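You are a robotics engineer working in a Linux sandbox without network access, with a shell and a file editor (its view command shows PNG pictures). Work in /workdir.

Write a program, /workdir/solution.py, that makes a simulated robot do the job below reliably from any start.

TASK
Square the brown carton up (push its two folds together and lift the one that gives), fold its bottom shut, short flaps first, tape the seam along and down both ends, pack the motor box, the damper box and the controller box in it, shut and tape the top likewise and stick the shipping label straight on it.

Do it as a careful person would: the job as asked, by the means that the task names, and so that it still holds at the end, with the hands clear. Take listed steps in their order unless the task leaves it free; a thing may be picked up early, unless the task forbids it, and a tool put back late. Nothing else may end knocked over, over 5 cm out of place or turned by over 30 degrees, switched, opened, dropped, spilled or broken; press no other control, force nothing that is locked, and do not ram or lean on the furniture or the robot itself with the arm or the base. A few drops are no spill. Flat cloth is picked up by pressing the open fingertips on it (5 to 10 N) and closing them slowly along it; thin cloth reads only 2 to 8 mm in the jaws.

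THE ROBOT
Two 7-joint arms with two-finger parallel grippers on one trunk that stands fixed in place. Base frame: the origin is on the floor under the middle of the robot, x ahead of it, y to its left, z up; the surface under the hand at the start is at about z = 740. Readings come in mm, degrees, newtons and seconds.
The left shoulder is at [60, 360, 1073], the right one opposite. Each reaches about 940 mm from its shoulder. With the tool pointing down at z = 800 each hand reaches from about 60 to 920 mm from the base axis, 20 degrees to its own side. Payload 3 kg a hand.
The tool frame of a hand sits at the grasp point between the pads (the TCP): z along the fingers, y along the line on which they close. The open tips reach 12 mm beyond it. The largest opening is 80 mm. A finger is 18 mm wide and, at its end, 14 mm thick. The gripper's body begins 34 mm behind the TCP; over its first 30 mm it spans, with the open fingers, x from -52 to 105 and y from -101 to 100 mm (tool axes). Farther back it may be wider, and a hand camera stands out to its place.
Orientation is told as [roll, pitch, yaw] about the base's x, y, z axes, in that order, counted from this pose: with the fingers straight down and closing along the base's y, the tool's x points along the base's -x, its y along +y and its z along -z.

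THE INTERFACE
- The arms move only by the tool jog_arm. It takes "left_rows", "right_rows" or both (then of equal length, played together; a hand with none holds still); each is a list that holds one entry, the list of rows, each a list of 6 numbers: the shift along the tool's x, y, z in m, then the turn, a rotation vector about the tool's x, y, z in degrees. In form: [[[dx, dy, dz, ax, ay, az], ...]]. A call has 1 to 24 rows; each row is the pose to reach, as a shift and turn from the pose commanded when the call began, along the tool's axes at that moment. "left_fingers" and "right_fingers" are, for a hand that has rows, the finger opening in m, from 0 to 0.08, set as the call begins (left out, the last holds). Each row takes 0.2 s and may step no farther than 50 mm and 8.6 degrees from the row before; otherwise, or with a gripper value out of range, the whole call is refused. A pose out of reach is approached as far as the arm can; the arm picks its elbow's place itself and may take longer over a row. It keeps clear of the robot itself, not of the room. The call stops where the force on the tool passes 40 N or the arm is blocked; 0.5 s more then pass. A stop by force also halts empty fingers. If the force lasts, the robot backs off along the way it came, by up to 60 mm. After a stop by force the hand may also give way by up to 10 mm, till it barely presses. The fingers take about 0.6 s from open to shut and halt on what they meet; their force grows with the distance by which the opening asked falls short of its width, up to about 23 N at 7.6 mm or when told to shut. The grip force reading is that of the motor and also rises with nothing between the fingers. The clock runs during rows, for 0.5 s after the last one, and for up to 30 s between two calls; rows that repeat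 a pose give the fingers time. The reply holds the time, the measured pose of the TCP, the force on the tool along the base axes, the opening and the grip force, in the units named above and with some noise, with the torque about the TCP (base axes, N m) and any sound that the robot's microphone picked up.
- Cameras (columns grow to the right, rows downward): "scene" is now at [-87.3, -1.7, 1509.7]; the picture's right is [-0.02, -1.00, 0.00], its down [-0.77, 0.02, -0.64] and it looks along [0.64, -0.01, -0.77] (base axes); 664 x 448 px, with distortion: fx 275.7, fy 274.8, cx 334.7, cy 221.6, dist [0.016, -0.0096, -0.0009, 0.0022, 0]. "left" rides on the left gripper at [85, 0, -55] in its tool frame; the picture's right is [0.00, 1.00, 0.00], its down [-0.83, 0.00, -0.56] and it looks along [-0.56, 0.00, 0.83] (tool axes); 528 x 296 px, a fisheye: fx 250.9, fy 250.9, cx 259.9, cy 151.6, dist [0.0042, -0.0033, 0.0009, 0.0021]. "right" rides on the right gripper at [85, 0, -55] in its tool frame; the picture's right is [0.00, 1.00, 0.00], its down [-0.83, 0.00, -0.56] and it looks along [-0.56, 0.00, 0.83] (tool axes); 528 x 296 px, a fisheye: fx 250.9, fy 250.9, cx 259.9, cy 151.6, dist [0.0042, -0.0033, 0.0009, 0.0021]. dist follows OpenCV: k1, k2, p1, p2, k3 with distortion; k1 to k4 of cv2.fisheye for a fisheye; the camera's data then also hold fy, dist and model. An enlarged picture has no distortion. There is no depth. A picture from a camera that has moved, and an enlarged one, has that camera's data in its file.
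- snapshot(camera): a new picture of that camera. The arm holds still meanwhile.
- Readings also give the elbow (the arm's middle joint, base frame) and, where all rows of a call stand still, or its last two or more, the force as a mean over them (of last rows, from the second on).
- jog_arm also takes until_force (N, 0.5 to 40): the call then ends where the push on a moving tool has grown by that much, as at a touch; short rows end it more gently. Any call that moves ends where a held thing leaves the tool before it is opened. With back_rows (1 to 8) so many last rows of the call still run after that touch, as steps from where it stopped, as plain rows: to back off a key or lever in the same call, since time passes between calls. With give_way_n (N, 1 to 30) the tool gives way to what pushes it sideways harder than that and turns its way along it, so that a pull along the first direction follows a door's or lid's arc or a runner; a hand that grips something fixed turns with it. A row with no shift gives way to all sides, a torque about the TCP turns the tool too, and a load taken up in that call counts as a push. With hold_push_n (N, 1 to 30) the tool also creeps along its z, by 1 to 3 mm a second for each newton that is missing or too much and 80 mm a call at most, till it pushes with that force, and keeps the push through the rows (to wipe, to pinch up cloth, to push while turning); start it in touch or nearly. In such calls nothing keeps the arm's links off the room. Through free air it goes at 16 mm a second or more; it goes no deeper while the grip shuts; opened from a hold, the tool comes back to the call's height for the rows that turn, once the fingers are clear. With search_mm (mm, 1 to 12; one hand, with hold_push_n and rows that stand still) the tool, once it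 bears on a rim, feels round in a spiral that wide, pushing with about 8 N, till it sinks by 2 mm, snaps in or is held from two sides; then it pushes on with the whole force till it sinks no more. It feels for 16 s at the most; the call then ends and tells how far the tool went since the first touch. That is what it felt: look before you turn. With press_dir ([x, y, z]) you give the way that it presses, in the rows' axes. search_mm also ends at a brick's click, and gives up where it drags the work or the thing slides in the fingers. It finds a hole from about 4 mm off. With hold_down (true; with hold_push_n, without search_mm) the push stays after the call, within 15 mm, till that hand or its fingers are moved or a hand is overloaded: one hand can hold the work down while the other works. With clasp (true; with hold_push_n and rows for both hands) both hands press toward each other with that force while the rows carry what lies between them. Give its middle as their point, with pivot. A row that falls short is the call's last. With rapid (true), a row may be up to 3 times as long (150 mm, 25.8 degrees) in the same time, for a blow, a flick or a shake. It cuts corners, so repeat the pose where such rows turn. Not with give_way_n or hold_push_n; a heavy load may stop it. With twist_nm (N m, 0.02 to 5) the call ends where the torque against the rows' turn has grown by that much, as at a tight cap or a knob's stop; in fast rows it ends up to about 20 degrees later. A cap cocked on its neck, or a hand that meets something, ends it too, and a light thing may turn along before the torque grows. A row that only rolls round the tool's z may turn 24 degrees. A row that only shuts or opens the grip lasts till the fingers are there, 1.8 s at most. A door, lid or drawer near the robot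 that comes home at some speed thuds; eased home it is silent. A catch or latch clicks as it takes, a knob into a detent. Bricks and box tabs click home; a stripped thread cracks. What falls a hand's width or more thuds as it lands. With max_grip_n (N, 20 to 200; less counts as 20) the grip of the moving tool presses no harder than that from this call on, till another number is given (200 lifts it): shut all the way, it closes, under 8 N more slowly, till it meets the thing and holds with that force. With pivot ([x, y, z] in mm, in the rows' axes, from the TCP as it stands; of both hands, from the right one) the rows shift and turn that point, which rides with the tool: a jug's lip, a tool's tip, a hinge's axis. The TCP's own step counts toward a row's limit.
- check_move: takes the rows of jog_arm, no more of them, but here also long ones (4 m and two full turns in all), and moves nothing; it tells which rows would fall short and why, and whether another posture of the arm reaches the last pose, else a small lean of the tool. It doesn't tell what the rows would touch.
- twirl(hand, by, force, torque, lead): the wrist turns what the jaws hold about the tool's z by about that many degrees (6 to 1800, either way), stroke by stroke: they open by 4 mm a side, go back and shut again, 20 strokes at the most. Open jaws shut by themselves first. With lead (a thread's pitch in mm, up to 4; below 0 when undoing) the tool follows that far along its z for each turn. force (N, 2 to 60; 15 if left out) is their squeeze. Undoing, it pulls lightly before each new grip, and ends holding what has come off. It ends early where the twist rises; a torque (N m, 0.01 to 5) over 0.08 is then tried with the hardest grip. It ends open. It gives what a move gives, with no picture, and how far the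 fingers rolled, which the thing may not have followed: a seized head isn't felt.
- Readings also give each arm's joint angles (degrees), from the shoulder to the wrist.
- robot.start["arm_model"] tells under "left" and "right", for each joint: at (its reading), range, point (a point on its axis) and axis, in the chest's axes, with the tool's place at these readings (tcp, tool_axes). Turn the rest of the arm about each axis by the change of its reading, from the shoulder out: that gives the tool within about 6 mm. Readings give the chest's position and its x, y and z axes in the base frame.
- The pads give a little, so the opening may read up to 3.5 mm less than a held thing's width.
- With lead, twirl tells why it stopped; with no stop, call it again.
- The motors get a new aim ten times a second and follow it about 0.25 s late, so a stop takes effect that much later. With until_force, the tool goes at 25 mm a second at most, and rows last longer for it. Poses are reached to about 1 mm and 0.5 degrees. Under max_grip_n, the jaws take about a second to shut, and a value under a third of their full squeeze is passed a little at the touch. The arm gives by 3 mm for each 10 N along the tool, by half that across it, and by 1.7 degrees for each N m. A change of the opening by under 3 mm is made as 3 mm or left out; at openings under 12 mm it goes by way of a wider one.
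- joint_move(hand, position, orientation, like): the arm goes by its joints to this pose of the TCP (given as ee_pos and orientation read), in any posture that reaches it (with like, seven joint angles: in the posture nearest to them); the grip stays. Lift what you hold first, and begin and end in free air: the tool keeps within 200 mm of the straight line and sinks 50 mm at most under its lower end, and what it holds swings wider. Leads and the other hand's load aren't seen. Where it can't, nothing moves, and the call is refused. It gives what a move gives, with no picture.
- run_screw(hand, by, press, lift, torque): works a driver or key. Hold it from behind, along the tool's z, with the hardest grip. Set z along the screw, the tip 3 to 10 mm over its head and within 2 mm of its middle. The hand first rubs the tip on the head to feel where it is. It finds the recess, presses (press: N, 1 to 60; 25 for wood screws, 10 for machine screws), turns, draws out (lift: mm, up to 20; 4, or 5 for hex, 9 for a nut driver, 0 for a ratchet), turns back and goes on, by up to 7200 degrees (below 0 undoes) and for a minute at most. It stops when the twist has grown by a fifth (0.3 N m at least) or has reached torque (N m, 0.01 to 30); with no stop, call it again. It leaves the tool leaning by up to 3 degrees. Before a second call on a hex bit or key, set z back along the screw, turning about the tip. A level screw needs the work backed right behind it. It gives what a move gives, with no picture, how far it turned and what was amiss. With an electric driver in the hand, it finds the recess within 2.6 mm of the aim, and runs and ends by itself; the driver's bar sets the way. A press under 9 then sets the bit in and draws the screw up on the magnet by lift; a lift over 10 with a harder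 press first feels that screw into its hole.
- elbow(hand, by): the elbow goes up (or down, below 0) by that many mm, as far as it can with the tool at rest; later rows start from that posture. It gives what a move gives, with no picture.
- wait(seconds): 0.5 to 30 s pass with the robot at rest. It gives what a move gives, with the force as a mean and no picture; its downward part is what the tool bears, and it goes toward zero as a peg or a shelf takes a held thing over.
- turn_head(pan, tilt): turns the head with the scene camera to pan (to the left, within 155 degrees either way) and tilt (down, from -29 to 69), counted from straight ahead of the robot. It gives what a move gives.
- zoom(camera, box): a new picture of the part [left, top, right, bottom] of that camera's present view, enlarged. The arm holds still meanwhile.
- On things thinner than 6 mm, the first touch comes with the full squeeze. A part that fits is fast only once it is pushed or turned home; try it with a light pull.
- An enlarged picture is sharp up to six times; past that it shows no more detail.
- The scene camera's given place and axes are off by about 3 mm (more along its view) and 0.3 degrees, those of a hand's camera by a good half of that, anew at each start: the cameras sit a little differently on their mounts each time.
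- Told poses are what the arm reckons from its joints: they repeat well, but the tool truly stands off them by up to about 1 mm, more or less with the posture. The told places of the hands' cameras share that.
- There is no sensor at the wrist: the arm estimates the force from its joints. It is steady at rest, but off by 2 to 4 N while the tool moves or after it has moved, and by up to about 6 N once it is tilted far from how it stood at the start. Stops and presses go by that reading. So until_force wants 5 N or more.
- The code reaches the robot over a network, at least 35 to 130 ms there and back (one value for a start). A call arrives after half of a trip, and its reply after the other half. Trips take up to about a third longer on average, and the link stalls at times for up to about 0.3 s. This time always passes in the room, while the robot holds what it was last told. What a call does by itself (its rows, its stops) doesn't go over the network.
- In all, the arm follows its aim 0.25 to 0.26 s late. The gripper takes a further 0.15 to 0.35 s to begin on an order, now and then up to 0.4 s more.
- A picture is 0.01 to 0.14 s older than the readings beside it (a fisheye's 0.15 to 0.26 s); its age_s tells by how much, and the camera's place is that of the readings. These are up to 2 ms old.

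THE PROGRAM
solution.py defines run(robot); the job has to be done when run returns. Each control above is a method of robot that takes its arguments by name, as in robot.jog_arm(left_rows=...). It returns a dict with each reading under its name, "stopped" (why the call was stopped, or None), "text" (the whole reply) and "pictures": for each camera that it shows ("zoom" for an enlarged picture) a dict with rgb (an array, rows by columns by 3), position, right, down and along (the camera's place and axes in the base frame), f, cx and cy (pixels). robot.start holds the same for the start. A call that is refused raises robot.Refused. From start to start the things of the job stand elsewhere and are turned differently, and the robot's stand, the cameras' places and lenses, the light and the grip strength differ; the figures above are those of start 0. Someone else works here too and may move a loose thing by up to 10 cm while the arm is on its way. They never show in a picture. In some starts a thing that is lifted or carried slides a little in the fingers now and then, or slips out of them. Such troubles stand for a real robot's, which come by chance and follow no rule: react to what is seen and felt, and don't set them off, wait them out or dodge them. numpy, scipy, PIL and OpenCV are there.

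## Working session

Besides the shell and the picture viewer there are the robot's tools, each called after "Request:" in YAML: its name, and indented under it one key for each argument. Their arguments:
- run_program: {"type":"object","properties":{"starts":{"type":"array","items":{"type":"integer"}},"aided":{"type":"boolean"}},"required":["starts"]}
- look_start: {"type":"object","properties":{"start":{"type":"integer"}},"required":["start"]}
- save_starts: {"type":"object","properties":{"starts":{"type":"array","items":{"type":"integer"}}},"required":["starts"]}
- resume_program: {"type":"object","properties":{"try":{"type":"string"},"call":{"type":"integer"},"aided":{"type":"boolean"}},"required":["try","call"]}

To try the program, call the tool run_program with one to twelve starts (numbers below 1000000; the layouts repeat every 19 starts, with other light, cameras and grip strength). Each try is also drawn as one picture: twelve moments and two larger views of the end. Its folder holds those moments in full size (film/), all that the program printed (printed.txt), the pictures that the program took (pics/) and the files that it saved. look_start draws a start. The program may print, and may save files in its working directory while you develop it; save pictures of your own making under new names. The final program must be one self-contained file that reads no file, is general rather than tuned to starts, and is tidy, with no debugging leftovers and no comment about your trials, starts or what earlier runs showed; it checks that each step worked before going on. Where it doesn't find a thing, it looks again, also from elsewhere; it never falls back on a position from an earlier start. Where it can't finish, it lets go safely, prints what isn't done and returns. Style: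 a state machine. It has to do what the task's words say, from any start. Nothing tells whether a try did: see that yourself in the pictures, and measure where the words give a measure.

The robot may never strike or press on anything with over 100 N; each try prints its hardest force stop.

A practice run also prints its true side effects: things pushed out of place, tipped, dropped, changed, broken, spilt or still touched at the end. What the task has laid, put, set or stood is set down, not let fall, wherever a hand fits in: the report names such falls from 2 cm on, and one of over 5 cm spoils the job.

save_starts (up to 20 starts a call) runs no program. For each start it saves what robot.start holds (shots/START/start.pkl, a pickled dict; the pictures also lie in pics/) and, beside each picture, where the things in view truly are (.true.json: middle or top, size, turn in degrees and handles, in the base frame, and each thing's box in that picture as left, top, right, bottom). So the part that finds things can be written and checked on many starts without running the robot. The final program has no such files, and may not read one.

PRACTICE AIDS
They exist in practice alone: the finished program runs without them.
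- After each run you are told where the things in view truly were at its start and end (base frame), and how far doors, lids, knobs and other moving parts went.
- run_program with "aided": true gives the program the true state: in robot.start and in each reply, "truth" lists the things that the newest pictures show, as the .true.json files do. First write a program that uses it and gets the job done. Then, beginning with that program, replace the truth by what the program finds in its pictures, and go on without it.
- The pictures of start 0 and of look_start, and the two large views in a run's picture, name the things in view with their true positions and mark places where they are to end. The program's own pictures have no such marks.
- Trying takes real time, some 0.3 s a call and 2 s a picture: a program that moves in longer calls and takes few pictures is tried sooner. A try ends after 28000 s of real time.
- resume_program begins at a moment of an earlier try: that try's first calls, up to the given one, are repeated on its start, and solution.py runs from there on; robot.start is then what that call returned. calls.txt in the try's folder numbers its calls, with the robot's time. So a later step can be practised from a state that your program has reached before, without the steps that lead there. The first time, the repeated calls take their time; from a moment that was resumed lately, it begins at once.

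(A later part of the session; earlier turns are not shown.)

Request:
run_program:
  starts: [40,42,45,47,48,49,51,52,53,54,55,56]
  aided: true

```text
start 40: the program ran to its end; ended at 577 s after 299 calls; force stops 0; side effects: ship label feed is still touched; picture: runs/082_start40/film.png
truly, at the start (base frame, mm): brown carton middle [423.0, -188.0, 742.0], turned -91.0 degrees; motor box middle [383.0, -15.0, 765.0], turned -86.0 degrees; brown carton inside top [379.0, -188.0, 818.0], turned -91.0 degrees; damper box middle [543.0, -23.0, 757.0], turned 125.0 degrees; controller box middle [412.0, 149.0, 755.0], turned 49.0 degrees; shipping label middle [595.0, 102.0, 815.0], turned -96.0 degrees; label feeder middle [621.0, 100.0, 777.0], turned -96.0 degrees; brown carton back top flap middle [509.0, -340.0, 751.0], turned to 0.0 degrees (shut 90.0, open 0.0); red tape gun middle [518.0, -567.0, 769.0], turned 5.0 degrees; brown carton back wall middle [421.0, -338.0, 751.0], turned to 178.0 degrees (shut 90.0, open 0.0); brown carton left top flap middle [509.0, -155.0, 748.0], turned to 0.0 degrees (shut 90.0, open 0.0); brown carton left wall middle [424.0, -153.0, 748.0], turned to 2.0 degrees (shut 90.0, open 0.0); landing cloth middle [445.0, 289.0, 760.0], its own corners [[471.0, 389.0, 741.0], [506.0, 310.0, 756.0], [476.0, 238.0, 782.0], [328.0, 326.0, 741.0]], 23% lying open; brown carton back bottom flap middle [332.0, -337.0, 751.0], turned to 0.0 degrees (shut 90.0, open 0.0); brown carton front top flap middle [512.0, -190.0, 742.0], turned to 0.0 degrees (shut 90.0, open 0.0); brown carton left bottom flap middle [339.0, -152.0, 748.0], turned to 0.0 degrees (shut 90.0, open 0.0)
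truly, at the end (base frame, mm): brown carton middle [544.0, -316.0, 792.0], turned -172.0 degrees; motor box middle [640.0, -48.0, 765.0], turned 1.0 degrees; brown carton inside top [533.0, -240.0, 748.0], turned -172.0 degrees; damper box middle [655.0, -438.0, 757.0], turned 180.0 degrees; controller box middle [443.0, 152.0, 755.0], turned 135.0 degrees; shipping label middle [595.0, 102.0, 815.0], turned -96.0 degrees; label feeder middle [621.0, 100.0, 777.0], turned -96.0 degrees; brown carton left wall middle [641.0, -225.0, 792.0], turned to 87.5 degrees (shut 90.0, open 0.0); brown carton back wall middle [516.0, -165.0, 792.0], turned to 92.5 degrees (shut 90.0, open 0.0); brown carton back top flap middle [513.0, -141.0, 873.0], turned to -38.3 degrees (shut 90.0, open 0.0); brown carton left bottom flap middle [603.0, -232.0, 746.0], turned to 90.0 degrees (shut 90.0, open 0.0); brown carton left top flap middle [641.0, -225.0, 877.0], turned to 0.0 degrees (shut 90.0, open 0.0); brown carton back bottom flap middle [521.0, -203.0, 742.0], turned to 90.2 degrees (shut 90.0, open 0.0); outgoing parcel middle [845.0, 95.0, 775.0], turned -86.0 degrees; brown carton front bottom flap middle [539.0, -278.0, 742.0], turned to 90.3 degrees (shut 90.0, open 0.0); carton leaflet middle [839.0, -234.0, 873.0], turned -94.0 degrees
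truly, parts that move: brown carton back top flap turns from 90 (shut) to 0 (open) degrees: 0 at the start, -79.1 to 3.8 on the way, -38.3 at the end; brown carton back wall turns from 90 (shut) to 0 (open) degrees: 178 at the start, 45 to 178 on the way, 92.5 at the end; brown carton left top flap turns from 90 (shut) to 0 (open) degrees: 0 at the start, 0 to 0 on the way, 0 at the end; brown carton left wall turns from 90 (shut) to 0 (open) degrees: 2 at the start, 2 to 135 on the way, 87.5 at the end; brown carton back bottom flap turns from 90 (shut) to 0 (open) degrees: 0 at the start, -2.1 to 90.4 on the way, 90.2 at the end; brown carton front top flap turns from 90 (shut) to 0 (open) degrees: 0 at the start, -80.4 to 1.7 on the way, -39 at the end; brown carton left bottom flap turns from 90 (shut) to 0 (open) degrees: 0 at the start, 0 to 157 on the way, 90 at the end; brown carton front bottom flap turns from 90 (shut) to 0 (open) degrees: 0 at the start, 0 to 90.4 on the way, 90.3 at the end
clear_table: stopped in row 5 (right hand): the held thing left the tool; the commanded pose is now the measured one
clear_table: stopped in row 5 (right hand): the held thing left the tool; the commanded pose is now the measured one
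pack: stopped in row 5 (right hand): the force on the tool changed by as much as was asked; the commanded pose now lies on the row's line, as far along as the tool got
pack: stopped in row 5 (right hand): the force on the tool changed by as much as was asked; the commanded pose now lies on the row's line, as far along as the tool got
too much trouble 299
calls 299 real 541

start 42: the program ran to its end; ended at 935 s after 458 calls; force stops 0; side effects: none; picture: runs/082_start42/film.png
truly, at the start (base frame, mm): brown carton middle [579.0, -90.0, 742.0], turned -70.0 degrees; motor box middle [551.0, 87.0, 765.0], turned -105.0 degrees; brown carton inside top [537.0, -105.0, 818.0], turned -70.0 degrees; damper box middle [463.0, 248.0, 757.0], turned -79.0 degrees; controller box middle [571.0, 234.0, 755.0], turned -155.0 degrees; shipping label middle [751.0, 125.0, 815.0], turned -87.0 degrees; brown carton front bottom flap middle [495.0, -120.0, 742.0], turned to 0.0 degrees (shut 90.0, open 0.0); brown carton left bottom flap middle [487.0, -85.0, 748.0], turned to 0.0 degrees (shut 90.0, open 0.0); brown carton back bottom flap middle [546.0, -261.0, 751.0], turned to 0.0 degrees (shut 90.0, open 0.0); brown carton left wall middle [567.0, -57.0, 748.0], turned to 2.0 degrees (shut 90.0, open 0.0); brown carton back wall middle [630.0, -231.0, 751.0], turned to 178.0 degrees (shut 90.0, open 0.0); landing cloth middle [545.0, 389.0, 760.0], its own corners [[571.0, 489.0, 741.0], [606.0, 409.0, 756.0], [576.0, 338.0, 782.0], [428.0, 425.0, 741.0]], 23% lying open; brown carton left top flap middle [647.0, -28.0, 748.0], turned to 0.0 degrees (shut 90.0, open 0.0); brown carton front top flap middle [663.0, -59.0, 742.0], turned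 to 0.0 degrees (shut 90.0, open 0.0); brown carton back top flap middle [713.0, -200.0, 751.0], turned to 0.0 degrees (shut 90.0, open 0.0); red tape gun middle [649.0, -423.0, 769.0], turned 12.0 degrees
truly, at the end (base frame, mm): brown carton middle [604.0, -170.0, 792.0], turned -156.0 degrees; brown carton inside top [572.0, -100.0, 748.0], turned -156.0 degrees; controller box middle [579.0, -124.0, 808.0], turned -66.0 degrees; shipping label middle [554.0, -68.0, 845.0], turned 114.0 degrees; spare motor middle [495.0, 630.0, 763.0], turned -90.0 degrees; lens filter tin middle [495.0, 725.0, 761.0], turned -90.0 degrees; wind meter middle [600.0, 678.0, 760.0], turned -90.0 degrees; spare battery middle [495.0, 820.0, 762.0], turned -90.0 degrees; red tape gun middle [651.0, -428.0, 769.0], turned 11.0 degrees; landing cloth middle [545.0, 389.0, 760.0], its own corners [[571.0, 489.0, 741.0], [606.0, 409.0, 756.0], [576.0, 338.0, 782.0], [428.0, 425.0, 741.0]], 23% lying open; spare battery middle [600.0, 773.0, 762.0], turned -90.0 degrees
truly, parts that move: brown carton front bottom flap turns from 90 (shut) to 0 (open) degrees: 0 at the start, 0 to 90.4 on the way, 90 at the end; brown carton left bottom flap turns from 90 (shut) to 0 (open) degrees: 0 at the start, 0 to 159.2 on the way, 90.4 at the end; brown carton back bottom flap turns from 90 (shut) to 0 (open) degrees: 0 at the start, -2.1 to 90.3 on the way, 90 at the end; brown carton left wall turns from 90 (shut) to 0 (open) degrees: 2 at the start, 2 to 135 on the way, 87.5 at the end; brown carton back wall turns from 90 (shut) to 0 (open) degrees: 178 at the start, 45 to 178 on the way, 92.5 at the end; brown carton left top flap turns from 90 (shut) to 0 (open) degrees: 0 at the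 start, 0 to 156.9 on the way, 92 at the end; brown carton front top flap turns from 90 (shut) to 0 (open) degrees: 0 at the start, -79.8 to 90.4 on the way, 90.3 at the end; brown carton back top flap turns from 90 (shut) to 0 (open) degrees: 0 at the start, -79.7 to 90.4 on the way, 90.4 at the end
All done.
calls 458 real 812

start 45: the program ran to its end; ended at 502 s after 212 calls; force stops 0; side effects: none; picture: runs/082_start45/film.png
truly, at the start (base frame, mm): brown carton middle [513.0, -38.0, 742.0], turned -83.0 degrees; motor box middle [548.0, 139.0, 765.0], turned 103.0 degrees; brown carton inside top [468.0, -43.0, 818.0], turned -83.0 degrees; damper box middle [426.0, 315.0, 757.0], turned -177.0 degrees; controller box middle [436.0, 162.0, 755.0], turned -165.0 degrees; shipping label middle [637.0, 178.0, 815.0], turned -85.0 degrees; brown carton back top flap middle [618.0, -177.0, 751.0], turned to 0.0 degrees (shut 90.0, open 0.0); brown carton back wall middle [530.0, -187.0, 751.0], turned to 178.0 degrees (shut 90.0, open 0.0); landing cloth middle [495.0, 439.0, 760.0], its own corners [[521.0, 539.0, 741.0], [556.0, 460.0, 756.0], [526.0, 388.0, 782.0], [378.0, 476.0, 741.0]], 23% lying open; brown carton front top flap middle [601.0, -28.0, 742.0], turned to 0.0 degrees (shut 90.0, open 0.0); red tape gun middle [599.0, -371.0, 769.0], turned 4.0 degrees; brown carton back bottom flap middle [441.0, -197.0, 751.0], turned to 0.0 degrees (shut 90.0, open 0.0); brown carton left top flap middle [593.0, 7.0, 748.0], turned to 0.0 degrees (shut 90.0, open 0.0); carton leaflet middle [865.0, -70.0, 873.0], turned -90.0 degrees; brown carton left wall middle [509.0, -3.0, 748.0], turned to 2.0 degrees (shut 90.0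, open 0.0); label feeder middle [663.0, 181.0, 777.0], turned -85.0 degrees
truly, at the end (base frame, mm): brown carton middle [425.0, -95.0, 866.0], turned -75.0 degrees; motor box middle [547.0, 236.0, 765.0], turned 103.0 degrees; brown carton inside top [499.0, -75.0, 911.0], turned -75.0 degrees; damper box middle [426.0, 315.0, 757.0], turned -177.0 degrees; controller box middle [495.0, -476.0, 755.0], turned -90.0 degrees; shipping label middle [637.0, 178.0, 815.0], turned -85.0 degrees; spare motor middle [445.0, 680.0, 763.0], turned -90.0 degrees; lens filter tin middle [445.0, 775.0, 761.0], turned -90.0 degrees; landing cloth middle [495.0, 439.0, 760.0], its own corners [[521.0, 539.0, 741.0], [556.0, 460.0, 756.0], [526.0, 388.0, 782.0], [378.0, 476.0, 741.0]], 23% lying open; wind meter middle [550.0, 728.0, 760.0], turned -90.0 degrees; brown carton right wall middle [529.0, -186.0, 866.0], turned to 87.4 degrees (shut 90.0, open 0.0); brown carton right bottom flap middle [521.0, -150.0, 908.0], turned to 97.9 degrees (shut 90.0, open 0.0); red tape gun middle [599.0, -371.0, 769.0], turned 4.0 degrees; brown carton front bottom flap middle [426.0, -95.0, 955.0], turned to 1.2 degrees (shut 90.0, open 0.0)
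truly, parts that move: brown carton back top flap turns from 90 (shut) to 0 (open) degrees: 0 at the start, -0.3 to 1.6 on the way, 1.2 at the end; brown carton back wall turns from 90 (shut) to 0 (open) degrees: 178 at the start, 45 to 178 on the way, 92.6 at the end; brown carton front top flap turns from 90 (shut) to 0 (open) degrees: 0 at the start, 0 to 1.9 on the way, 1.8 at the end; brown carton back bottom flap turns from 90 (shut) to 0 (open) degrees: 0 at the start, -2.3 to 2.6 on the way, 1.2 at the end; brown carton left top flap turns from 90 (shut) to 0 (open) degrees: 0 at the start, 0 to 0 on the way, -0 at the end; brown carton left wall turns from 90 (shut) to 0 (open) degrees: 2 at the start, 2 to 135 on the way, 87.4 at the end; brown carton front bottom flap turns from 90 (shut) to 0 (open) degrees: 0 at the start, 0 to 1.2 on the way, 1.2 at the end; brown carton left bottom flap turns from 90 (shut) to 0 (open) degrees: 0 at the start, 0 to 161.6 on the way, 97.8 at the end
clear_table: the motor box is not in the hand
Not done: fold the bottom shut, tape the bottom, turn the carton upright, pack the motor box, pack the damper box, pack the controller box, fold the top shut, tape the top, stick the label on
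calls 212 real 448

start 47: the program ran to its end; ended at 1041 s after 551 calls; force stops 0; side effects: none; picture: runs/082_start47/film.png
truly, at the start (base frame, mm): brown carton middle [638.0, -94.0, 742.0], turned -77.0 degrees; motor box middle [510.0, 65.0, 765.0], turned 148.0 degrees; brown carton inside top [594.0, -104.0, 818.0], turned -77.0 degrees; damper box middle [456.0, 223.0, 757.0], turned -165.0 degrees; controller box middle [604.0, 165.0, 755.0], turned 85.0 degrees; shipping label middle [713.0, 154.0, 815.0], turned -97.0 degrees; brown carton back bottom flap middle [585.0, -260.0, 751.0], turned to 0.0 degrees (shut 90.0, open 0.0); brown carton back wall middle [671.0, -240.0, 751.0], turned to 178.0 degrees (shut 90.0, open 0.0); brown carton front bottom flap middle [551.0, -113.0, 742.0], turned to 0.0 degrees (shut 90.0, open 0.0); red tape gun middle [596.0, -459.0, 769.0], turned 31.0 degrees; landing cloth middle [545.0, 389.0, 760.0], its own corners [[571.0, 489.0, 741.0], [606.0, 410.0, 756.0], [576.0, 338.0, 782.0], [428.0, 426.0, 741.0]], 23% lying open; brown carton back top flap middle [758.0, -220.0, 751.0], turned to 0.0 degrees (shut 90.0, open 0.0); brown carton left bottom flap middle [547.0, -78.0, 748.0], turned to 0.0 degrees (shut 90.0, open 0.0); brown carton left wall middle [630.0, -59.0, 748.0], turned to 2.0 degrees (shut 90.0, open 0.0); label feeder middle [738.0, 151.0, 777.0], turned -97.0 degrees; brown carton front top flap middle [725.0, -74.0, 742.0], turned to 0.0 degrees (shut 90.0, open 0.0)
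truly, at the end (base frame, mm): brown carton middle [600.0, -192.0, 792.0], turned -155.0 degrees; brown carton inside top [568.0, -122.0, 748.0], turned -155.0 degrees; controller box middle [575.0, -147.0, 808.0], turned -65.0 degrees; shipping label middle [548.0, -95.0, 845.0], turned 115.0 degrees; spare motor middle [495.0, 630.0, 763.0], turned -90.0 degrees; lens filter tin middle [495.0, 725.0, 761.0], turned -90.0 degrees; red tape gun middle [602.0, -462.0, 769.0], turned 30.0 degrees; wind meter middle [600.0, 678.0, 760.0], turned -90.0 degrees; spare battery middle [495.0, 820.0, 762.0], turned -90.0 degrees; landing cloth middle [545.0, 389.0, 760.0], its own corners [[571.0, 489.0, 741.0], [606.0, 410.0, 756.0], [576.0, 338.0, 782.0], [428.0, 426.0, 741.0]], 23% lying open; spare battery middle [600.0, 773.0, 762.0], turned -90.0 degrees
truly, parts that move: brown carton back bottom flap turns from 90 (shut) to 0 (open) degrees: 0 at the start, -2.3 to 90.4 on the way, 90 at the end; brown carton back wall turns from 90 (shut) to 0 (open) degrees: 178 at the start, 45 to 178 on the way, 92.4 at the end; brown carton front bottom flap turns from 90 (shut) to 0 (open) degrees: 0 at the start, 0 to 90.4 on the way, 90 at the end; brown carton back top flap turns from 90 (shut) to 0 (open) degrees: 0 at the start, -80.1 to 90.4 on the way, 90.4 at the end; brown carton left bottom flap turns from 90 (shut) to 0 (open) degrees: 0 at the start, 0 to 159.4 on the way, 90.2 at the end; brown carton left wall turns from 90 (shut) to 0 (open) degrees: 2 at the start, 2 to 135 on the way, 87.6 at the end; brown carton front top flap turns from 90 (shut) to 0 (open) degrees: 0 at the start, -80.9 to 90.4 on the way, 90.3 at the end; brown carton left top flap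 turns from 90 (shut) to 0 (open) degrees: 0 at the start, 0 to 157 on the way, 92.3 at the end
tape: the tape has gaps
All done.
calls 551 real 941

start 48: the program ran to its end; ended at 484 s after 257 calls; force stops 0; side effects: none; picture: runs/082_start48/film.png
truly, at the start (base frame, mm): brown carton middle [611.0, -234.0, 742.0], turned -74.0 degrees; motor box middle [476.0, -3.0, 765.0], turned -20.0 degrees; brown carton inside top [569.0, -246.0, 818.0], turned -74.0 degrees; damper box middle [389.0, 149.0, 757.0], turned -12.0 degrees; controller box middle [486.0, 114.0, 755.0], turned 130.0 degrees; shipping label middle [615.0, 36.0, 815.0], turned -87.0 degrees; label feeder middle [641.0, 38.0, 777.0], turned -87.0 degrees; brown carton left bottom flap middle [520.0, -224.0, 748.0], turned to 0.0 degrees (shut 90.0, open 0.0); brown carton front bottom flap middle [526.0, -259.0, 742.0], turned to 0.0 degrees (shut 90.0, open 0.0); landing cloth middle [495.0, 289.0, 760.0], its own corners [[521.0, 389.0, 741.0], [556.0, 309.0, 756.0], [526.0, 238.0, 782.0], [378.0, 325.0, 741.0]], 23% lying open; brown carton left wall middle [602.0, -201.0, 748.0], turned to 2.0 degrees (shut 90.0, open 0.0); brown carton back bottom flap middle [567.0, -403.0, 751.0], turned to 0.0 degrees (shut 90.0, open 0.0); outgoing parcel middle [895.0, 95.0, 775.0], turned -86.0 degrees; brown carton back wall middle [652.0, -379.0, 751.0], turned to 178.0 degrees (shut 90.0, open 0.0); brown carton left top flap middle [684.0, -177.0, 748.0], turned to 0.0 degrees (shut 90.0, open 0.0); brown carton front top flap middle [697.0, -210.0, 742.0], turned to 0.0 degrees (shut 90.0, open 0.0)
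truly, at the end (base frame, mm): brown carton middle [573.0, -358.0, 792.0], turned -173.0 degrees; motor box middle [570.0, -320.0, 769.0], turned -83.0 degrees; brown carton inside top [563.0, -281.0, 748.0], turned -173.0 degrees; damper box middle [389.0, 149.0, 757.0], turned -12.0 degrees; controller box middle [486.0, 114.0, 755.0], turned 130.0 degrees; shipping label middle [615.0, 36.0, 815.0], turned -87.0 degrees; brown carton back top flap middle [544.0, -182.0, 873.0], turned to -38.6 degrees (shut 90.0, open 0.0); brown carton front top flap middle [576.0, -381.0, 873.0], turned to -39.2 degrees (shut 90.0, open 0.0); brown carton right top flap middle [450.0, -296.0, 877.0], turned to 1.5 degrees (shut 90.0, open 0.0); brown carton left top flap middle [671.0, -268.0, 877.0], turned to 0.0 degrees (shut 90.0, open 0.0); brown carton back wall middle [547.0, -206.0, 792.0], turned to 92.5 degrees (shut 90.0, open 0.0); brown carton right wall middle [449.0, -296.0, 792.0], turned to 87.5 degrees (shut 90.0, open 0.0); brown carton left wall middle [671.0, -268.0, 792.0], turned to 87.5 degrees (shut 90.0, open 0.0); brown carton back bottom flap middle [552.0, -244.0, 742.0], turned to 90.2 degrees (shut 90.0, open 0.0); brown carton front bottom flap middle [568.0, -320.0, 742.0], turned to 90.3 degrees (shut 90.0, open 0.0); label feeder middle [641.0, 38.0, 777.0], turned -87.0 degrees
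truly, parts that move: brown carton left bottom flap turns from 90 (shut) to 0 (open) degrees: 0 at the start, 0 to 159.4 on the way, 90.4 at the end; brown carton front bottom flap turns from 90 (shut) to 0 (open) degrees: 0 at the start, 0 to 90.4 on the way, 90.3 at the end; brown carton left wall turns from 90 (shut) to 0 (open) degrees: 2 at the start, 2 to 135 on the way, 87.5 at the end; brown carton back bottom flap turns from 90 (shut) to 0 (open) degrees: 0 at the start, -2.1 to 90.4 on the way, 90.2 at the end; brown carton back wall turns from 90 (shut) to 0 (open) degrees: 178 at the start, 45 to 178 on the way, 92.5 at the end; brown carton left top flap turns from 90 (shut) to 0 (open) degrees: 0 at the start, 0 to 0 on the way, 0 at the end; brown carton front top flap turns from 90 (shut) to 0 (open) degrees: 0 at the start, -81.3 to 1.6 on the way, -39.2 at the end; brown carton back top flap turns from 90 (shut) to 0 (open) degrees: 0 at the start, -79.9 to 4.3 on the way, -38.6 at the end
pack: stopped in row 13 (right hand): the arm was blocked (forearm on something outside); the commanded pose is now the measured one
clear_table: a box is hemmed in
clear_table: a box is hemmed in
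clear_table: a box is hemmed in
too much trouble 257
calls 257 real 477

start 49: the program ran to its end; ended at 525 s after 260 calls; force stops 0; side effects: ship label is still touched; picture: runs/082_start49/film.png
truly, at the start (base frame, mm): brown carton middle [595.0, -272.0, 742.0], turned -94.0 degrees; motor box middle [498.0, 40.0, 765.0], turned 14.0 degrees; brown carton inside top [550.0, -269.0, 818.0], turned -94.0 degrees; damper box middle [607.0, 142.0, 757.0], turned -35.0 degrees; controller box middle [580.0, -63.0, 755.0], turned 157.0 degrees; shipping label middle [733.0, 71.0, 815.0], turned -83.0 degrees; brown carton front bottom flap middle [506.0, -266.0, 742.0], turned to 0.0 degrees (shut 90.0, open 0.0); brown carton left bottom flap middle [513.0, -231.0, 748.0], turned to 0.0 degrees (shut 90.0, open 0.0); brown carton back bottom flap middle [495.0, -415.0, 751.0], turned to 0.0 degrees (shut 90.0, open 0.0); brown carton left wall middle [597.0, -237.0, 748.0], turned to 2.0 degrees (shut 90.0, open 0.0); brown carton back wall middle [584.0, -422.0, 751.0], turned to 178.0 degrees (shut 90.0, open 0.0); brown carton left top flap middle [682.0, -244.0, 748.0], turned to 0.0 degrees (shut 90.0, open 0.0); brown carton front top flap middle [683.0, -279.0, 742.0], turned to 0.0 degrees (shut 90.0, open 0.0); brown carton back top flap middle [672.0, -429.0, 751.0], turned to 0.0 degrees (shut 90.0, open 0.0); label feeder middle [759.0, 75.0, 777.0], turned -83.0 degrees; landing cloth middle [595.0, 289.0, 760.0], its own corners [[621.0, 389.0, 741.0], [656.0, 310.0, 756.0], [626.0, 238.0, 782.0], [478.0, 326.0, 741.0]], 23% lying open
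truly, at the end (base frame, mm): brown carton middle [612.0, -355.0, 792.0], turned -172.0 degrees; brown carton inside top [602.0, -279.0, 748.0], turned -172.0 degrees; damper box middle [607.0, 142.0, 757.0], turned -35.0 degrees; controller box middle [606.0, 42.0, 755.0], turned 0.0 degrees; shipping label middle [733.0, 71.0, 815.0], turned -83.0 degrees; landing cloth middle [595.0, 289.0, 760.0], its own corners [[621.0, 389.0, 741.0], [656.0, 310.0, 756.0], [626.0, 238.0, 782.0], [478.0, 326.0, 741.0]], 23% lying open; label feeder middle [759.0, 75.0, 777.0], turned -83.0 degrees; brown carton back wall middle [585.0, -204.0, 792.0], turned to 92.5 degrees (shut 90.0, open 0.0); brown carton back bottom flap middle [590.0, -242.0, 742.0], turned to 90.2 degrees (shut 90.0, open 0.0); lens filter tin middle [545.0, 625.0, 761.0], turned -90.0 degrees; spare motor middle [545.0, 530.0, 763.0], turned -90.0 degrees; outgoing parcel middle [995.0, 95.0, 775.0], turned -86.0 degrees; brown carton left bottom flap middle [672.0, -271.0, 746.0], turned to 89.9 degrees (shut 90.0, open 0.0); brown carton left wall middle [709.0, -264.0, 792.0], turned to 87.5 degrees (shut 90.0, open 0.0); spare battery middle [545.0, 720.0, 762.0], turned -90.0 degrees; brown carton left top flap middle [709.0, -264.0, 877.0], turned to 0.0 degrees (shut 90.0, open 0.0)
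truly, parts that move: brown carton front bottom flap turns from 90 (shut) to 0 (open) degrees: 0 at the start, 0 to 90.4 on the way, 90.2 at the end; brown carton left bottom flap turns from 90 (shut) to 0 (open) degrees: 0 at the start, 0 to 155 on the way, 89.9 at the end; brown carton back bottom flap turns from 90 (shut) to 0 (open) degrees: 0 at the start, -2.1 to 90.4 on the way, 90.2 at the end; brown carton left wall turns from 90 (shut) to 0 (open) degrees: 2 at the start, 2 to 135 on the way, 87.5 at the end; brown carton back wall turns from 90 (shut) to 0 (open) degrees: 178 at the start, 45 to 178 on the way, 92.5 at the end; brown carton left top flap turns from 90 (shut) to 0 (open) degrees: 0 at the start, 0 to 0 on the way, 0 at the end; brown carton front top flap turns from 90 (shut) to 0 (open) degrees: 0 at the start, -81.5 to 1.6 on the way, -39.3 at the end; brown carton back top flap turns from 90 (shut) to 0 (open) degrees: 0 at the start, -79.4 to 4.4 on the way, -38.4 at the end
pack: stopped in row 5 (right hand): the force on the tool changed by as much as was asked; the commanded pose now lies on the row's line, as far along as the tool got
pack: stopped in row 5 (right hand): the force on the tool changed by as much as was asked; the commanded pose now lies on the row's line, as far along as the tool got
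pack: stopped in row 5 (right hand): the force on the tool changed by as much as was asked; the commanded pose now lies on the row's line, as far along as the tool got
pack: stopped in row 5 (right hand): the force on the tool changed by as much as was asked; the commanded pose now lies on the row's line, as far along as the tool got
too much trouble 260
calls 260 real 473

start 51: the program ran to its end; ended at 269 s after 134 calls; force stops 1, the hardest at 52 N; side effects: none; picture: runs/082_start51/film.png
truly, at the start (base frame, mm): motor box middle [486.0, -31.0, 765.0], turned 13.0 degrees; brown carton inside top [682.0, -204.0, 818.0], turned -137.0 degrees; damper box middle [485.0, 60.0, 757.0], turned -35.0 degrees; controller box middle [604.0, 16.0, 755.0], turned -109.0 degrees; shipping label middle [740.0, 5.0, 815.0], turned -90.0 degrees; landing cloth middle [595.0, 239.0, 760.0], its own corners [[621.0, 339.0, 741.0], [656.0, 260.0, 756.0], [626.0, 188.0, 782.0], [478.0, 276.0, 741.0]], 23% lying open; brown carton right bottom flap middle [519.0, -300.0, 744.0], turned to -0.0 degrees (shut 90.0, open 0.0); label feeder middle [766.0, 5.0, 777.0], turned -90.0 degrees; brown carton back bottom flap middle [542.0, -273.0, 751.0], turned to 0.0 degrees (shut 90.0, open 0.0); brown carton back wall middle [602.0, -339.0, 751.0], turned to 178.0 degrees (shut 90.0, open 0.0); brown carton back top flap middle [662.0, -404.0, 751.0], turned to 0.0 degrees (shut 90.0, open 0.0); spare motor middle [545.0, 480.0, 763.0], turned -90.0 degrees; brown carton left bottom flap middle [681.0, -151.0, 748.0], turned to 0.0 degrees (shut 90.0, open 0.0); brown carton front bottom flap middle [652.0, -172.0, 742.0], turned to 0.0 degrees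 (shut 90.0, open 0.0); brown carton left wall middle [738.0, -214.0, 748.0], turned to 2.0 degrees (shut 90.0, open 0.0); red tape gun middle [649.0, -628.0, 769.0], turned 5.0 degrees
truly, at the end (base frame, mm): brown carton middle [744.0, -499.0, 866.0], turned 19.0 degrees; motor box middle [523.0, -472.0, 765.0], turned 45.0 degrees; brown carton inside top [718.0, -426.0, 911.0], turned 19.0 degrees; damper box middle [485.0, 60.0, 757.0], turned -35.0 degrees; controller box middle [598.0, 67.0, 755.0], turned -91.0 degrees; shipping label middle [740.0, 5.0, 815.0], turned -90.0 degrees; brown carton left bottom flap middle [620.0, -461.0, 951.0], turned to 0.3 degrees (shut 90.0, open 0.0); brown carton back bottom flap middle [707.0, -349.0, 955.0], turned to -1.4 degrees (shut 90.0, open 0.0); brown carton left wall middle [620.0, -461.0, 866.0], turned to 84.3 degrees (shut 90.0, open 0.0); brown carton front bottom flap middle [744.0, -499.0, 955.0], turned to 0.1 degrees (shut 90.0, open 0.0); brown carton back wall middle [707.0, -350.0, 866.0], turned to 95.7 degrees (shut 90.0, open 0.0); brown carton left top flap middle [619.0, -461.0, 781.0], turned to -1.3 degrees (shut 90.0, open 0.0); brown carton right bottom flap middle [815.0, -391.0, 948.0], turned to 25.4 degrees (shut 90.0, open 0.0); red tape gun middle [649.0, -628.0, 769.0], turned 5.0 degrees
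truly, parts that move: brown carton right bottom flap turns from 90 (shut) to 0 (open) degrees: -0 at the start, -0 to 50.9 on the way, 25.4 at the end; brown carton back bottom flap turns from 90 (shut) to 0 (open) degrees: 0 at the start, -3.1 to 0.3 on the way, -1.4 at the end; brown carton back wall turns from 90 (shut) to 0 (open) degrees: 178 at the start, 45 to 178 on the way, 95.7 at the end; brown carton back top flap turns from 90 (shut) to 0 (open) degrees: 0 at the start, 0 to 11.8 on the way, 5.4 at the end; brown carton left bottom flap turns from 90 (shut) to 0 (open) degrees: 0 at the start, 0 to 0.4 on the way, 0.3 at the end; brown carton front bottom flap turns from 90 (shut) to 0 (open) degrees: 0 at the start, 0 to 0.1 on the way, 0.1 at the end; brown carton left wall turns from 90 (shut) to 0 (open) degrees: 2 at the start, 2 to 135 on the way, 84.3 at the end; brown carton front top flap turns from 90 (shut) to 0 (open) degrees: 0 at the start, -1.4 to 2 on the way, -0.9 at the end
fold_short_flaps: stopped in row 21 (right hand): the force on the tool passed its limit at 52 N (the readings are from after the stop); the commanded pose is now the measured one
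   reach 110 let_go:1930 rise:1275 left hand out of reach, approached as far as the arm can: row 4 (row 4: the arm would meet the other arm; short by 23.0 mm and 0.0 degrees)
letting go: a pose was out of reach
turn_for_short_flaps: the left arm cannot reach there
turn_for_short_flaps: the left arm cannot reach there
turn_for_short_flaps: the left arm cannot reach there
too much trouble 134
calls 134 real 268

start 52: the program ran to its end; ended at 970 s after 516 calls; force stops 0; side effects: none; picture: runs/082_start52/film.png
truly, at the start (base frame, mm): brown carton middle [591.0, -304.0, 742.0], turned -75.0 degrees; motor box middle [571.0, -37.0, 765.0], turned -41.0 degrees; brown carton inside top [548.0, -315.0, 818.0], turned -75.0 degrees; damper box middle [616.0, 75.0, 757.0], turned -177.0 degrees; controller box middle [723.0, -76.0, 755.0], turned 121.0 degrees; shipping label middle [796.0, 60.0, 815.0], turned -65.0 degrees; brown carton back bottom flap middle [543.0, -471.0, 751.0], turned to 0.0 degrees (shut 90.0, open 0.0); brown carton back wall middle [629.0, -449.0, 751.0], turned to 178.0 degrees (shut 90.0, open 0.0); brown carton front bottom flap middle [505.0, -326.0, 742.0], turned to 0.0 degrees (shut 90.0, open 0.0); brown carton left bottom flap middle [500.0, -291.0, 748.0], turned to 0.0 degrees (shut 90.0, open 0.0); brown carton left wall middle [582.0, -270.0, 748.0], turned to 2.0 degrees (shut 90.0, open 0.0); brown carton back top flap middle [715.0, -426.0, 751.0], turned to 0.0 degrees (shut 90.0, open 0.0); brown carton front top flap middle [677.0, -281.0, 742.0], turned to 0.0 degrees (shut 90.0, open 0.0); brown carton left top flap middle [664.0, -248.0, 748.0], turned to 0.0 degrees (shut 90.0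, open 0.0); red tape gun middle [725.0, -599.0, 769.0], turned 9.0 degrees; landing cloth middle [645.0, 239.0, 760.0], its own corners [[671.0, 339.0, 741.0], [706.0, 260.0, 756.0], [676.0, 188.0, 782.0], [528.0, 276.0, 741.0]], 23% lying open
truly, at the end (base frame, mm): brown carton middle [639.0, -357.0, 792.0], turned -176.0 degrees; brown carton inside top [634.0, -281.0, 748.0], turned -176.0 degrees; controller box middle [632.0, -303.0, 808.0], turned 94.0 degrees; shipping label middle [625.0, -246.0, 845.0], turned 94.0 degrees; brown carton right top flap middle [557.0, -285.0, 838.0], turned to 91.9 degrees (shut 90.0, open 0.0); brown carton front top flap middle [636.0, -319.0, 843.0], turned to 90.3 degrees (shut 90.0, open 0.0); brown carton right wall middle [519.0, -289.0, 792.0], turned to 87.5 degrees (shut 90.0, open 0.0); lens filter tin middle [595.0, 575.0, 761.0], turned -90.0 degrees; spare battery middle [595.0, 670.0, 762.0], turned -90.0 degrees; brown carton back top flap middle [625.0, -243.0, 843.0], turned to 90.3 degrees (shut 90.0, open 0.0); spare motor middle [595.0, 480.0, 763.0], turned -90.0 degrees
truly, parts that move: brown carton back bottom flap turns from 90 (shut) to 0 (open) degrees: 0 at the start, -2.1 to 90.3 on the way, 90 at the end; brown carton back wall turns from 90 (shut) to 0 (open) degrees: 178 at the start, 45 to 178 on the way, 92.5 at the end; brown carton front bottom flap turns from 90 (shut) to 0 (open) degrees: 0 at the start, 0 to 90.4 on the way, 90 at the end; brown carton left bottom flap turns from 90 (shut) to 0 (open) degrees: 0 at the start, 0 to 158.7 on the way, 90 at the end; brown carton left wall turns from 90 (shut) to 0 (open) degrees: 2 at the start, 2 to 135 on the way, 87.5 at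 the end; brown carton back top flap turns from 90 (shut) to 0 (open) degrees: 0 at the start, -79.3 to 90.4 on the way, 90.3 at the end; brown carton front top flap turns from 90 (shut) to 0 (open) degrees: 0 at the start, -79.7 to 90.4 on the way, 90.3 at the end; brown carton left top flap turns from 90 (shut) to 0 (open) degrees: 0 at the start, 0 to 159.2 on the way, 93.3 at the end
tape: the tape has gaps
All done.
calls 516 real 854

start 53: the program ran to its end; ended at 463 s after 237 calls; force stops 0; side effects: none; picture: runs/082_start53/film.png
truly, at the start (base frame, mm): brown carton middle [723.0, -158.0, 742.0], turned -93.0 degrees; motor box middle [499.0, -25.0, 765.0], turned -103.0 degrees; brown carton inside top [678.0, -156.0, 818.0], turned -93.0 degrees; damper box middle [505.0, 152.0, 757.0], turned 55.0 degrees; controller box middle [609.0, 59.0, 755.0], turned -87.0 degrees; shipping label middle [767.0, 56.0, 815.0], turned -85.0 degrees; landing cloth middle [595.0, 289.0, 760.0], its own corners [[621.0, 389.0, 741.0], [656.0, 310.0, 756.0], [626.0, 238.0, 782.0], [478.0, 326.0, 741.0]], 23% lying open; brown carton back bottom flap middle [627.0, -303.0, 751.0], turned to 0.0 degrees (shut 90.0, open 0.0); brown carton left bottom flap middle [639.0, -119.0, 748.0], turned to 0.0 degrees (shut 90.0, open 0.0); label feeder middle [793.0, 58.0, 777.0], turned -85.0 degrees; brown carton front bottom flap middle [634.0, -154.0, 742.0], turned to 0.0 degrees (shut 90.0, open 0.0); brown carton back wall middle [716.0, -307.0, 751.0], turned to 178.0 degrees (shut 90.0, open 0.0); brown carton left wall middle [724.0, -123.0, 748.0], turned to 2.0 degrees (shut 90.0, open 0.0); brown carton back top flap middle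 [805.0, -311.0, 751.0], turned to 0.0 degrees (shut 90.0, open 0.0); brown carton front top flap middle [812.0, -162.0, 742.0], turned to 0.0 degrees (shut 90.0, open 0.0); red tape gun middle [660.0, -573.0, 769.0], turned 11.0 degrees
truly, at the end (base frame, mm): brown carton middle [-124.0, -477.0, 126.0], turned 57.0 degrees; motor box middle [500.0, -448.0, 765.0], turned -90.0 degrees; brown carton inside top [-188.0, -435.0, 171.0], turned 57.0 degrees; damper box middle [485.0, 152.0, 757.0], turned 0.0 degrees; controller box middle [621.0, 108.0, 755.0], turned -135.0 degrees; shipping label middle [767.0, 56.0, 815.0], turned -85.0 degrees; lens filter tin middle [545.0, 625.0, 761.0], turned -90.0 degrees; spare motor middle [545.0, 530.0, 763.0], turned -90.0 degrees; spare battery middle [545.0, 720.0, 762.0], turned -90.0 degrees; red tape gun middle [669.0, -572.0, 769.0], turned 10.0 degrees; wind meter middle [650.0, 578.0, 760.0], turned -90.0 degrees; spare battery middle [650.0, 673.0, 762.0], turned -90.0 degrees
truly, parts that move: brown carton back bottom flap turns from 90 (shut) to 0 (open) degrees: 0 at the start, -2.1 to 90.3 on the way, 90.3 at the end; brown carton left bottom flap turns from 90 (shut) to 0 (open) degrees: 0 at the start, 0 to 160.9 on the way, 94.6 at the end; brown carton front bottom flap turns from 90 (shut) to 0 (open) degrees: 0 at the start, 0 to 89.9 on the way, 89.7 at the end; brown carton back wall turns from 90 (shut) to 0 (open) degrees: 178 at the start, 45 to 178 on the way, 92.6 at the end; brown carton left wall turns from 90 (shut) to 0 (open) degrees: 2 at the start, 2 to 135 on the way, 87.4 at the end; brown carton back top flap turns from 90 (shut) to 0 (open) degrees: 0 at the start, -0.6 to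 3.7 on the way, 0.9 at the end; brown carton front top flap turns from 90 (shut) to 0 (open) degrees: 0 at the start, -2.3 to 1.9 on the way, 0.3 at the end; brown carton right bottom flap turns from 90 (shut) to 0 (open) degrees: -0 at the start, -0 to 154.8 on the way, 90.9 at the end
tape: the carton is not to be seen
survey: not to be found: carton
survey: not to be found: carton
survey: not to be found: carton
too much trouble 237
calls 237 real 458

start 54: the program ran to its end; ended at 878 s after 469 calls; force stops 0; side effects: none; picture: runs/082_start54/film.png
truly, at the start (base frame, mm): brown carton middle [524.0, -113.0, 742.0], turned -83.0 degrees; motor box middle [469.0, 102.0, 765.0], turned -122.0 degrees; brown carton inside top [480.0, -119.0, 818.0], turned -83.0 degrees; damper box middle [526.0, 216.0, 757.0], turned 89.0 degrees; controller box middle [573.0, 78.0, 755.0], turned -49.0 degrees; shipping label middle [703.0, 40.0, 815.0], turned -99.0 degrees; brown carton back top flap middle [632.0, -250.0, 751.0], turned to 0.0 degrees (shut 90.0, open 0.0); brown carton back wall middle [543.0, -262.0, 751.0], turned to 178.0 degrees (shut 90.0, open 0.0); brown carton back bottom flap middle [455.0, -273.0, 751.0], turned to 0.0 degrees (shut 90.0, open 0.0); label feeder middle [728.0, 36.0, 777.0], turned -99.0 degrees; brown carton front top flap middle [612.0, -102.0, 742.0], turned to 0.0 degrees (shut 90.0, open 0.0); landing cloth middle [545.0, 339.0, 760.0], its own corners [[571.0, 439.0, 741.0], [606.0, 360.0, 756.0], [576.0, 288.0, 782.0], [428.0, 376.0, 741.0]], 23% lying open; brown carton left top flap middle [604.0, -67.0, 748.0], turned to 0.0 degrees (shut 90.0, open 0.0); red tape gun middle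 [589.0, -526.0, 769.0], turned 19.0 degrees; brown carton left wall middle [520.0, -78.0, 748.0], turned to 2.0 degrees (shut 90.0, open 0.0); brown carton front bottom flap middle [436.0, -125.0, 742.0], turned to 0.0 degrees (shut 90.0, open 0.0)
truly, at the end (base frame, mm): brown carton middle [580.0, -272.0, 792.0], turned -160.0 degrees; brown carton inside top [555.0, -199.0, 748.0], turned -160.0 degrees; controller box middle [561.0, -227.0, 808.0], turned -70.0 degrees; shipping label middle [529.0, -174.0, 845.0], turned 111.0 degrees; spare motor middle [495.0, 580.0, 763.0], turned -90.0 degrees; lens filter tin middle [495.0, 675.0, 761.0], turned -90.0 degrees; red tape gun middle [590.0, -529.0, 769.0], turned 18.0 degrees; brown carton right top flap middle [482.0, -224.0, 837.0], turned to 92.9 degrees (shut 90.0, open 0.0); brown carton front top flap middle [568.0, -236.0, 843.0], turned to 90.3 degrees (shut 90.0, open 0.0); spare battery middle [495.0, 770.0, 762.0], turned -90.0 degrees; wind meter middle [600.0, 628.0, 760.0], turned -90.0 degrees; brown carton right wall middle [446.0, -238.0, 792.0], turned to 87.5 degrees (shut 90.0, open 0.0); spare battery middle [600.0, 723.0, 762.0], turned -90.0 degrees; brown carton back top flap middle [536.0, -165.0, 843.0], turned to 90.3 degrees (shut 90.0, open 0.0)
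truly, parts that move: brown carton back top flap turns from 90 (shut) to 0 (open) degrees: 0 at the start, -79 to 90.4 on the way, 90.3 at the end; brown carton back wall turns from 90 (shut) to 0 (open) degrees: 178 at the start, 45 to 178 on the way, 92.5 at the end; brown carton back bottom flap turns from 90 (shut) to 0 (open) degrees: 0 at the start, -2.1 to 90.4 on the way, 90 at the end; brown carton front top flap turns from 90 (shut) to 0 (open) degrees: 0 at the start, -80.7 to 90.4 on the way, 90.3 at the end; brown carton left top flap turns from 90 (shut) to 0 (open) degrees: 0 at the start, 0 to 157.8 on the way, 92.6 at the end; brown carton left wall turns from 90 (shut) to 0 (open) degrees: 2 at the start, 2 to 135 on the way, 87.5 at the end; brown carton front bottom flap turns from 90 (shut) to 0 (open) degrees: 0 at the start, 0 to 90.4 on the way, 90 at the end; brown carton left bottom flap turns from 90 (shut) to 0 (open) degrees: 0 at the start, 0 to 154.5 on the way, 89.7 at the end
clear_table: stopped in row 4 (right hand): the force on the tool changed by as much as was asked; the commanded pose now lies on the row's line, as far along as the tool got
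All done.
calls 469 real 799

start 55: the program ran to its end; ended at 804 s after 429 calls; force stops 1, the hardest at 48 N; side effects: none; picture: runs/082_start55/film.png
truly, at the start (base frame, mm): brown carton middle [465.0, -240.0, 742.0], turned -90.0 degrees; motor box middle [637.0, -131.0, 765.0], turned -54.0 degrees; brown carton inside top [420.0, -240.0, 818.0], turned -90.0 degrees; damper box middle [384.0, 66.0, 757.0], turned -169.0 degrees; controller box middle [460.0, -72.0, 755.0], turned 76.0 degrees; shipping label middle [590.0, 5.0, 815.0], turned -90.0 degrees; brown carton back bottom flap middle [376.0, -390.0, 751.0], turned to 0.0 degrees (shut 90.0, open 0.0); label feeder middle [616.0, 5.0, 777.0], turned -90.0 degrees; brown carton back wall middle [465.0, -390.0, 751.0], turned to 178.0 degrees (shut 90.0, open 0.0); brown carton front bottom flap middle [376.0, -240.0, 742.0], turned to 0.0 degrees (shut 90.0, open 0.0); brown carton left bottom flap middle [380.0, -205.0, 748.0], turned to 0.0 degrees (shut 90.0, open 0.0); brown carton left wall middle [465.0, -205.0, 748.0], turned to 2.0 degrees (shut 90.0, open 0.0); brown carton back top flap middle [554.0, -390.0, 751.0], turned to 0.0 degrees (shut 90.0, open 0.0); landing cloth middle [445.0, 239.0, 760.0], its own corners [[471.0, 339.0, 741.0], [506.0, 260.0, 756.0], [476.0, 188.0, 782.0], [328.0, 276.0, 741.0]], 23% lying open; brown carton front top flap middle [554.0, -240.0, 742.0], turned to 0.0 degrees (shut 90.0, open 0.0); brown carton left top flap middle [550.0, -205.0, 748.0], turned to 0.0 degrees (shut 90.0, open 0.0)
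truly, at the end (base frame, mm): brown carton middle [488.0, -345.0, 792.0], turned 145.0 degrees; brown carton inside top [533.0, -282.0, 748.0], turned 145.0 degrees; damper box middle [546.0, -262.0, 761.0], turned 144.0 degrees; controller box middle [529.0, -306.0, 815.0], turned -122.0 degrees; shipping label middle [590.0, 6.0, 815.0], turned -90.0 degrees; brown carton front top flap middle [490.0, -343.0, 881.0], turned to 3.6 degrees (shut 90.0, open 0.0); brown carton back top flap middle [572.0, -216.0, 881.0], turned to -1.2 degrees (shut 90.0, open 0.0); brown carton right top flap middle [439.0, -216.0, 877.0], turned to 0.8 degrees (shut 90.0, open 0.0); brown carton left top flap middle [621.0, -345.0, 877.0], turned to 1.3 degrees (shut 90.0, open 0.0); brown carton right wall middle [439.0, -216.0, 792.0], turned to 87.5 degrees (shut 90.0, open 0.0); brown carton back wall middle [572.0, -216.0, 792.0], turned to 92.5 degrees (shut 90.0, open 0.0); brown carton left wall middle [621.0, -345.0, 792.0], turned to 87.5 degrees (shut 90.0, open 0.0); label feeder middle [616.0, 6.0, 777.0], turned -90.0 degrees; brown carton right bottom flap middle [471.0, -237.0, 746.0], turned to 90.5 degrees (shut 90.0, open 0.0); brown carton front bottom flap middle [510.0, -314.0, 742.0], turned to 90.1 degrees (shut 90.0, open 0.0); brown carton left bottom flap middle [589.0, -325.0, 746.0], turned to 89.8 degrees (shut 90.0, open 0.0)
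truly, parts that move: brown carton back bottom flap turns from 90 (shut) to 0 (open) degrees: 0 at the start, -2 to 90.3 on the way, 90 at the end; brown carton back wall turns from 90 (shut) to 0 (open) degrees: 178 at the start, 45 to 178 on the way, 92.5 at the end; brown carton front bottom flap turns from 90 (shut) to 0 (open) degrees: 0 at the start, 0 to 90.4 on the way, 90.1 at the end; brown carton left bottom flap turns from 90 (shut) to 0 (open) degrees: 0 at the start, 0 to 152.6 on the way, 89.8 at the end; brown carton left wall turns from 90 (shut) to 0 (open) degrees: 2 at the start, 2 to 135 on the way, 87.5 at the end; brown carton back top flap turns from 90 (shut) to 0 (open) degrees: 0 at the start, -79.7 to 12.3 on the way, -1.2 at the end; brown carton front top flap turns from 90 (shut) to 0 (open) degrees: 0 at the start, -79.9 to 17.6 on the way, 3.6 at the end; brown carton left top flap turns from 90 (shut) to 0 (open) degrees: 0 at the start, 0 to 2.4 on the way, 1.3 at the end
tape: the tape has gaps
fold_short_flaps: stopped in row 8 (left hand): the force on the tool passed its limit at 48 N (the readings are from after the stop); the commanded pose is now the measured one
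turn_for_short_flaps: the carton is not to be seen
survey: the carton is not to be seen
too much trouble 429
calls 429 real 753

start 56: the program ran to its end; ended at 778 s after 418 calls; force stops 0; side effects: none; picture: runs/082_start56/film.png
truly, at the start (base frame, mm): brown carton middle [523.0, -67.0, 742.0], turned -86.0 degrees; motor box middle [333.0, 97.0, 765.0], turned 139.0 degrees; brown carton inside top [479.0, -71.0, 818.0], turned -86.0 degrees; damper box middle [363.0, 200.0, 757.0], turned 145.0 degrees; controller box middle [476.0, 135.0, 755.0], turned -130.0 degrees; shipping label middle [619.0, 131.0, 815.0], turned -54.0 degrees; brown carton back wall middle [534.0, -217.0, 751.0], turned to 178.0 degrees (shut 90.0, open 0.0); brown carton back top flap middle [623.0, -210.0, 751.0], turned to 0.0 degrees (shut 90.0, open 0.0); carton leaflet middle [792.0, -168.0, 873.0], turned -92.0 degrees; brown carton back bottom flap middle [446.0, -223.0, 751.0], turned to 0.0 degrees (shut 90.0, open 0.0); landing cloth middle [445.0, 389.0, 760.0], its own corners [[471.0, 489.0, 741.0], [506.0, 410.0, 756.0], [476.0, 338.0, 782.0], [328.0, 426.0, 741.0]], 23% lying open; brown carton front top flap middle [612.0, -61.0, 742.0], turned to 0.0 degrees (shut 90.0, open 0.0); label feeder middle [640.0, 147.0, 777.0], turned -54.0 degrees; brown carton left wall middle [520.0, -32.0, 748.0], turned to 2.0 degrees (shut 90.0, open 0.0); brown carton left top flap middle [605.0, -26.0, 748.0], turned to 0.0 degrees (shut 90.0, open 0.0); brown carton front bottom flap middle [435.0, -74.0, 742.0], turned to 0.0 degrees (shut 90.0, open 0.0)
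truly, at the end (base frame, mm): brown carton middle [519.0, -195.0, 866.0], turned 26.0 degrees; motor box middle [461.0, 247.0, 765.0], turned 135.0 degrees; brown carton inside top [485.0, -126.0, 911.0], turned 26.0 degrees; damper box middle [568.0, -548.0, 757.0], turned -180.0 degrees; controller box middle [703.0, -519.0, 778.0], turned 179.0 degrees; shipping label middle [619.0, 131.0, 815.0], turned -54.0 degrees; spare motor middle [395.0, 630.0, 763.0], turned -90.0 degrees; red tape gun middle [520.0, -477.0, 769.0], turned 26.0 degrees; lens filter tin middle [395.0, 725.0, 761.0], turned -90.0 degrees; wind meter middle [500.0, 678.0, 760.0], turned -90.0 degrees; brown carton left bottom flap middle [423.0, -158.0, 911.0], turned to 92.9 degrees (shut 90.0, open 0.0); brown carton front bottom flap middle [502.0, -161.0, 917.0], turned to 90.3 degrees (shut 90.0, open 0.0); spare battery middle [500.0, 773.0, 762.0], turned -90.0 degrees; brown carton left wall middle [388.0, -173.0, 866.0], turned to 87.4 degrees (shut 90.0, open 0.0); spare battery middle [395.0, 820.0, 762.0], turned -90.0 degrees; landing cloth middle [445.0, 389.0, 760.0], its own corners [[471.0, 489.0, 741.0], [506.0, 410.0, 756.0], [476.0, 338.0, 782.0], [328.0, 426.0, 741.0]], 23% lying open
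truly, parts that move: brown carton back wall turns from 90 (shut) to 0 (open) degrees: 178 at the start, 45 to 178 on the way, 92.6 at the end; brown carton back top flap turns from 90 (shut) to 0 (open) degrees: 0 at the start, -0.4 to 4.4 on the way, -0 at the end; brown carton back bottom flap turns from 90 (shut) to 0 (open) degrees: 0 at the start, -2.2 to 90.4 on the way, 90.4 at the end; brown carton front top flap turns from 90 (shut) to 0 (open) degrees: 0 at the start, -2.3 to 2.2 on the way, 1.7 at the end; brown carton left wall turns from 90 (shut) to 0 (open) degrees: 2 at the start, 2 to 135 on the way, 87.4 at the end; brown carton left top flap turns from 90 (shut) to 0 (open) degrees: 0 at the start, 0 to 0 on the way, 0 at the end; brown carton front bottom flap turns from 90 (shut) to 0 (open) degrees: 0 at the start, 0 to 90.4 on the way, 90.3 at the end; brown carton left bottom flap turns from 90 (shut) to 0 (open) degrees: 0 at the start, 0 to 158.7 on the way, 92.9 at the end
tape: the tape has gaps
tape: the tape has gaps
tape: the tape has gaps
tape: the tape has gaps
too much trouble 418
calls 418 real 793
```

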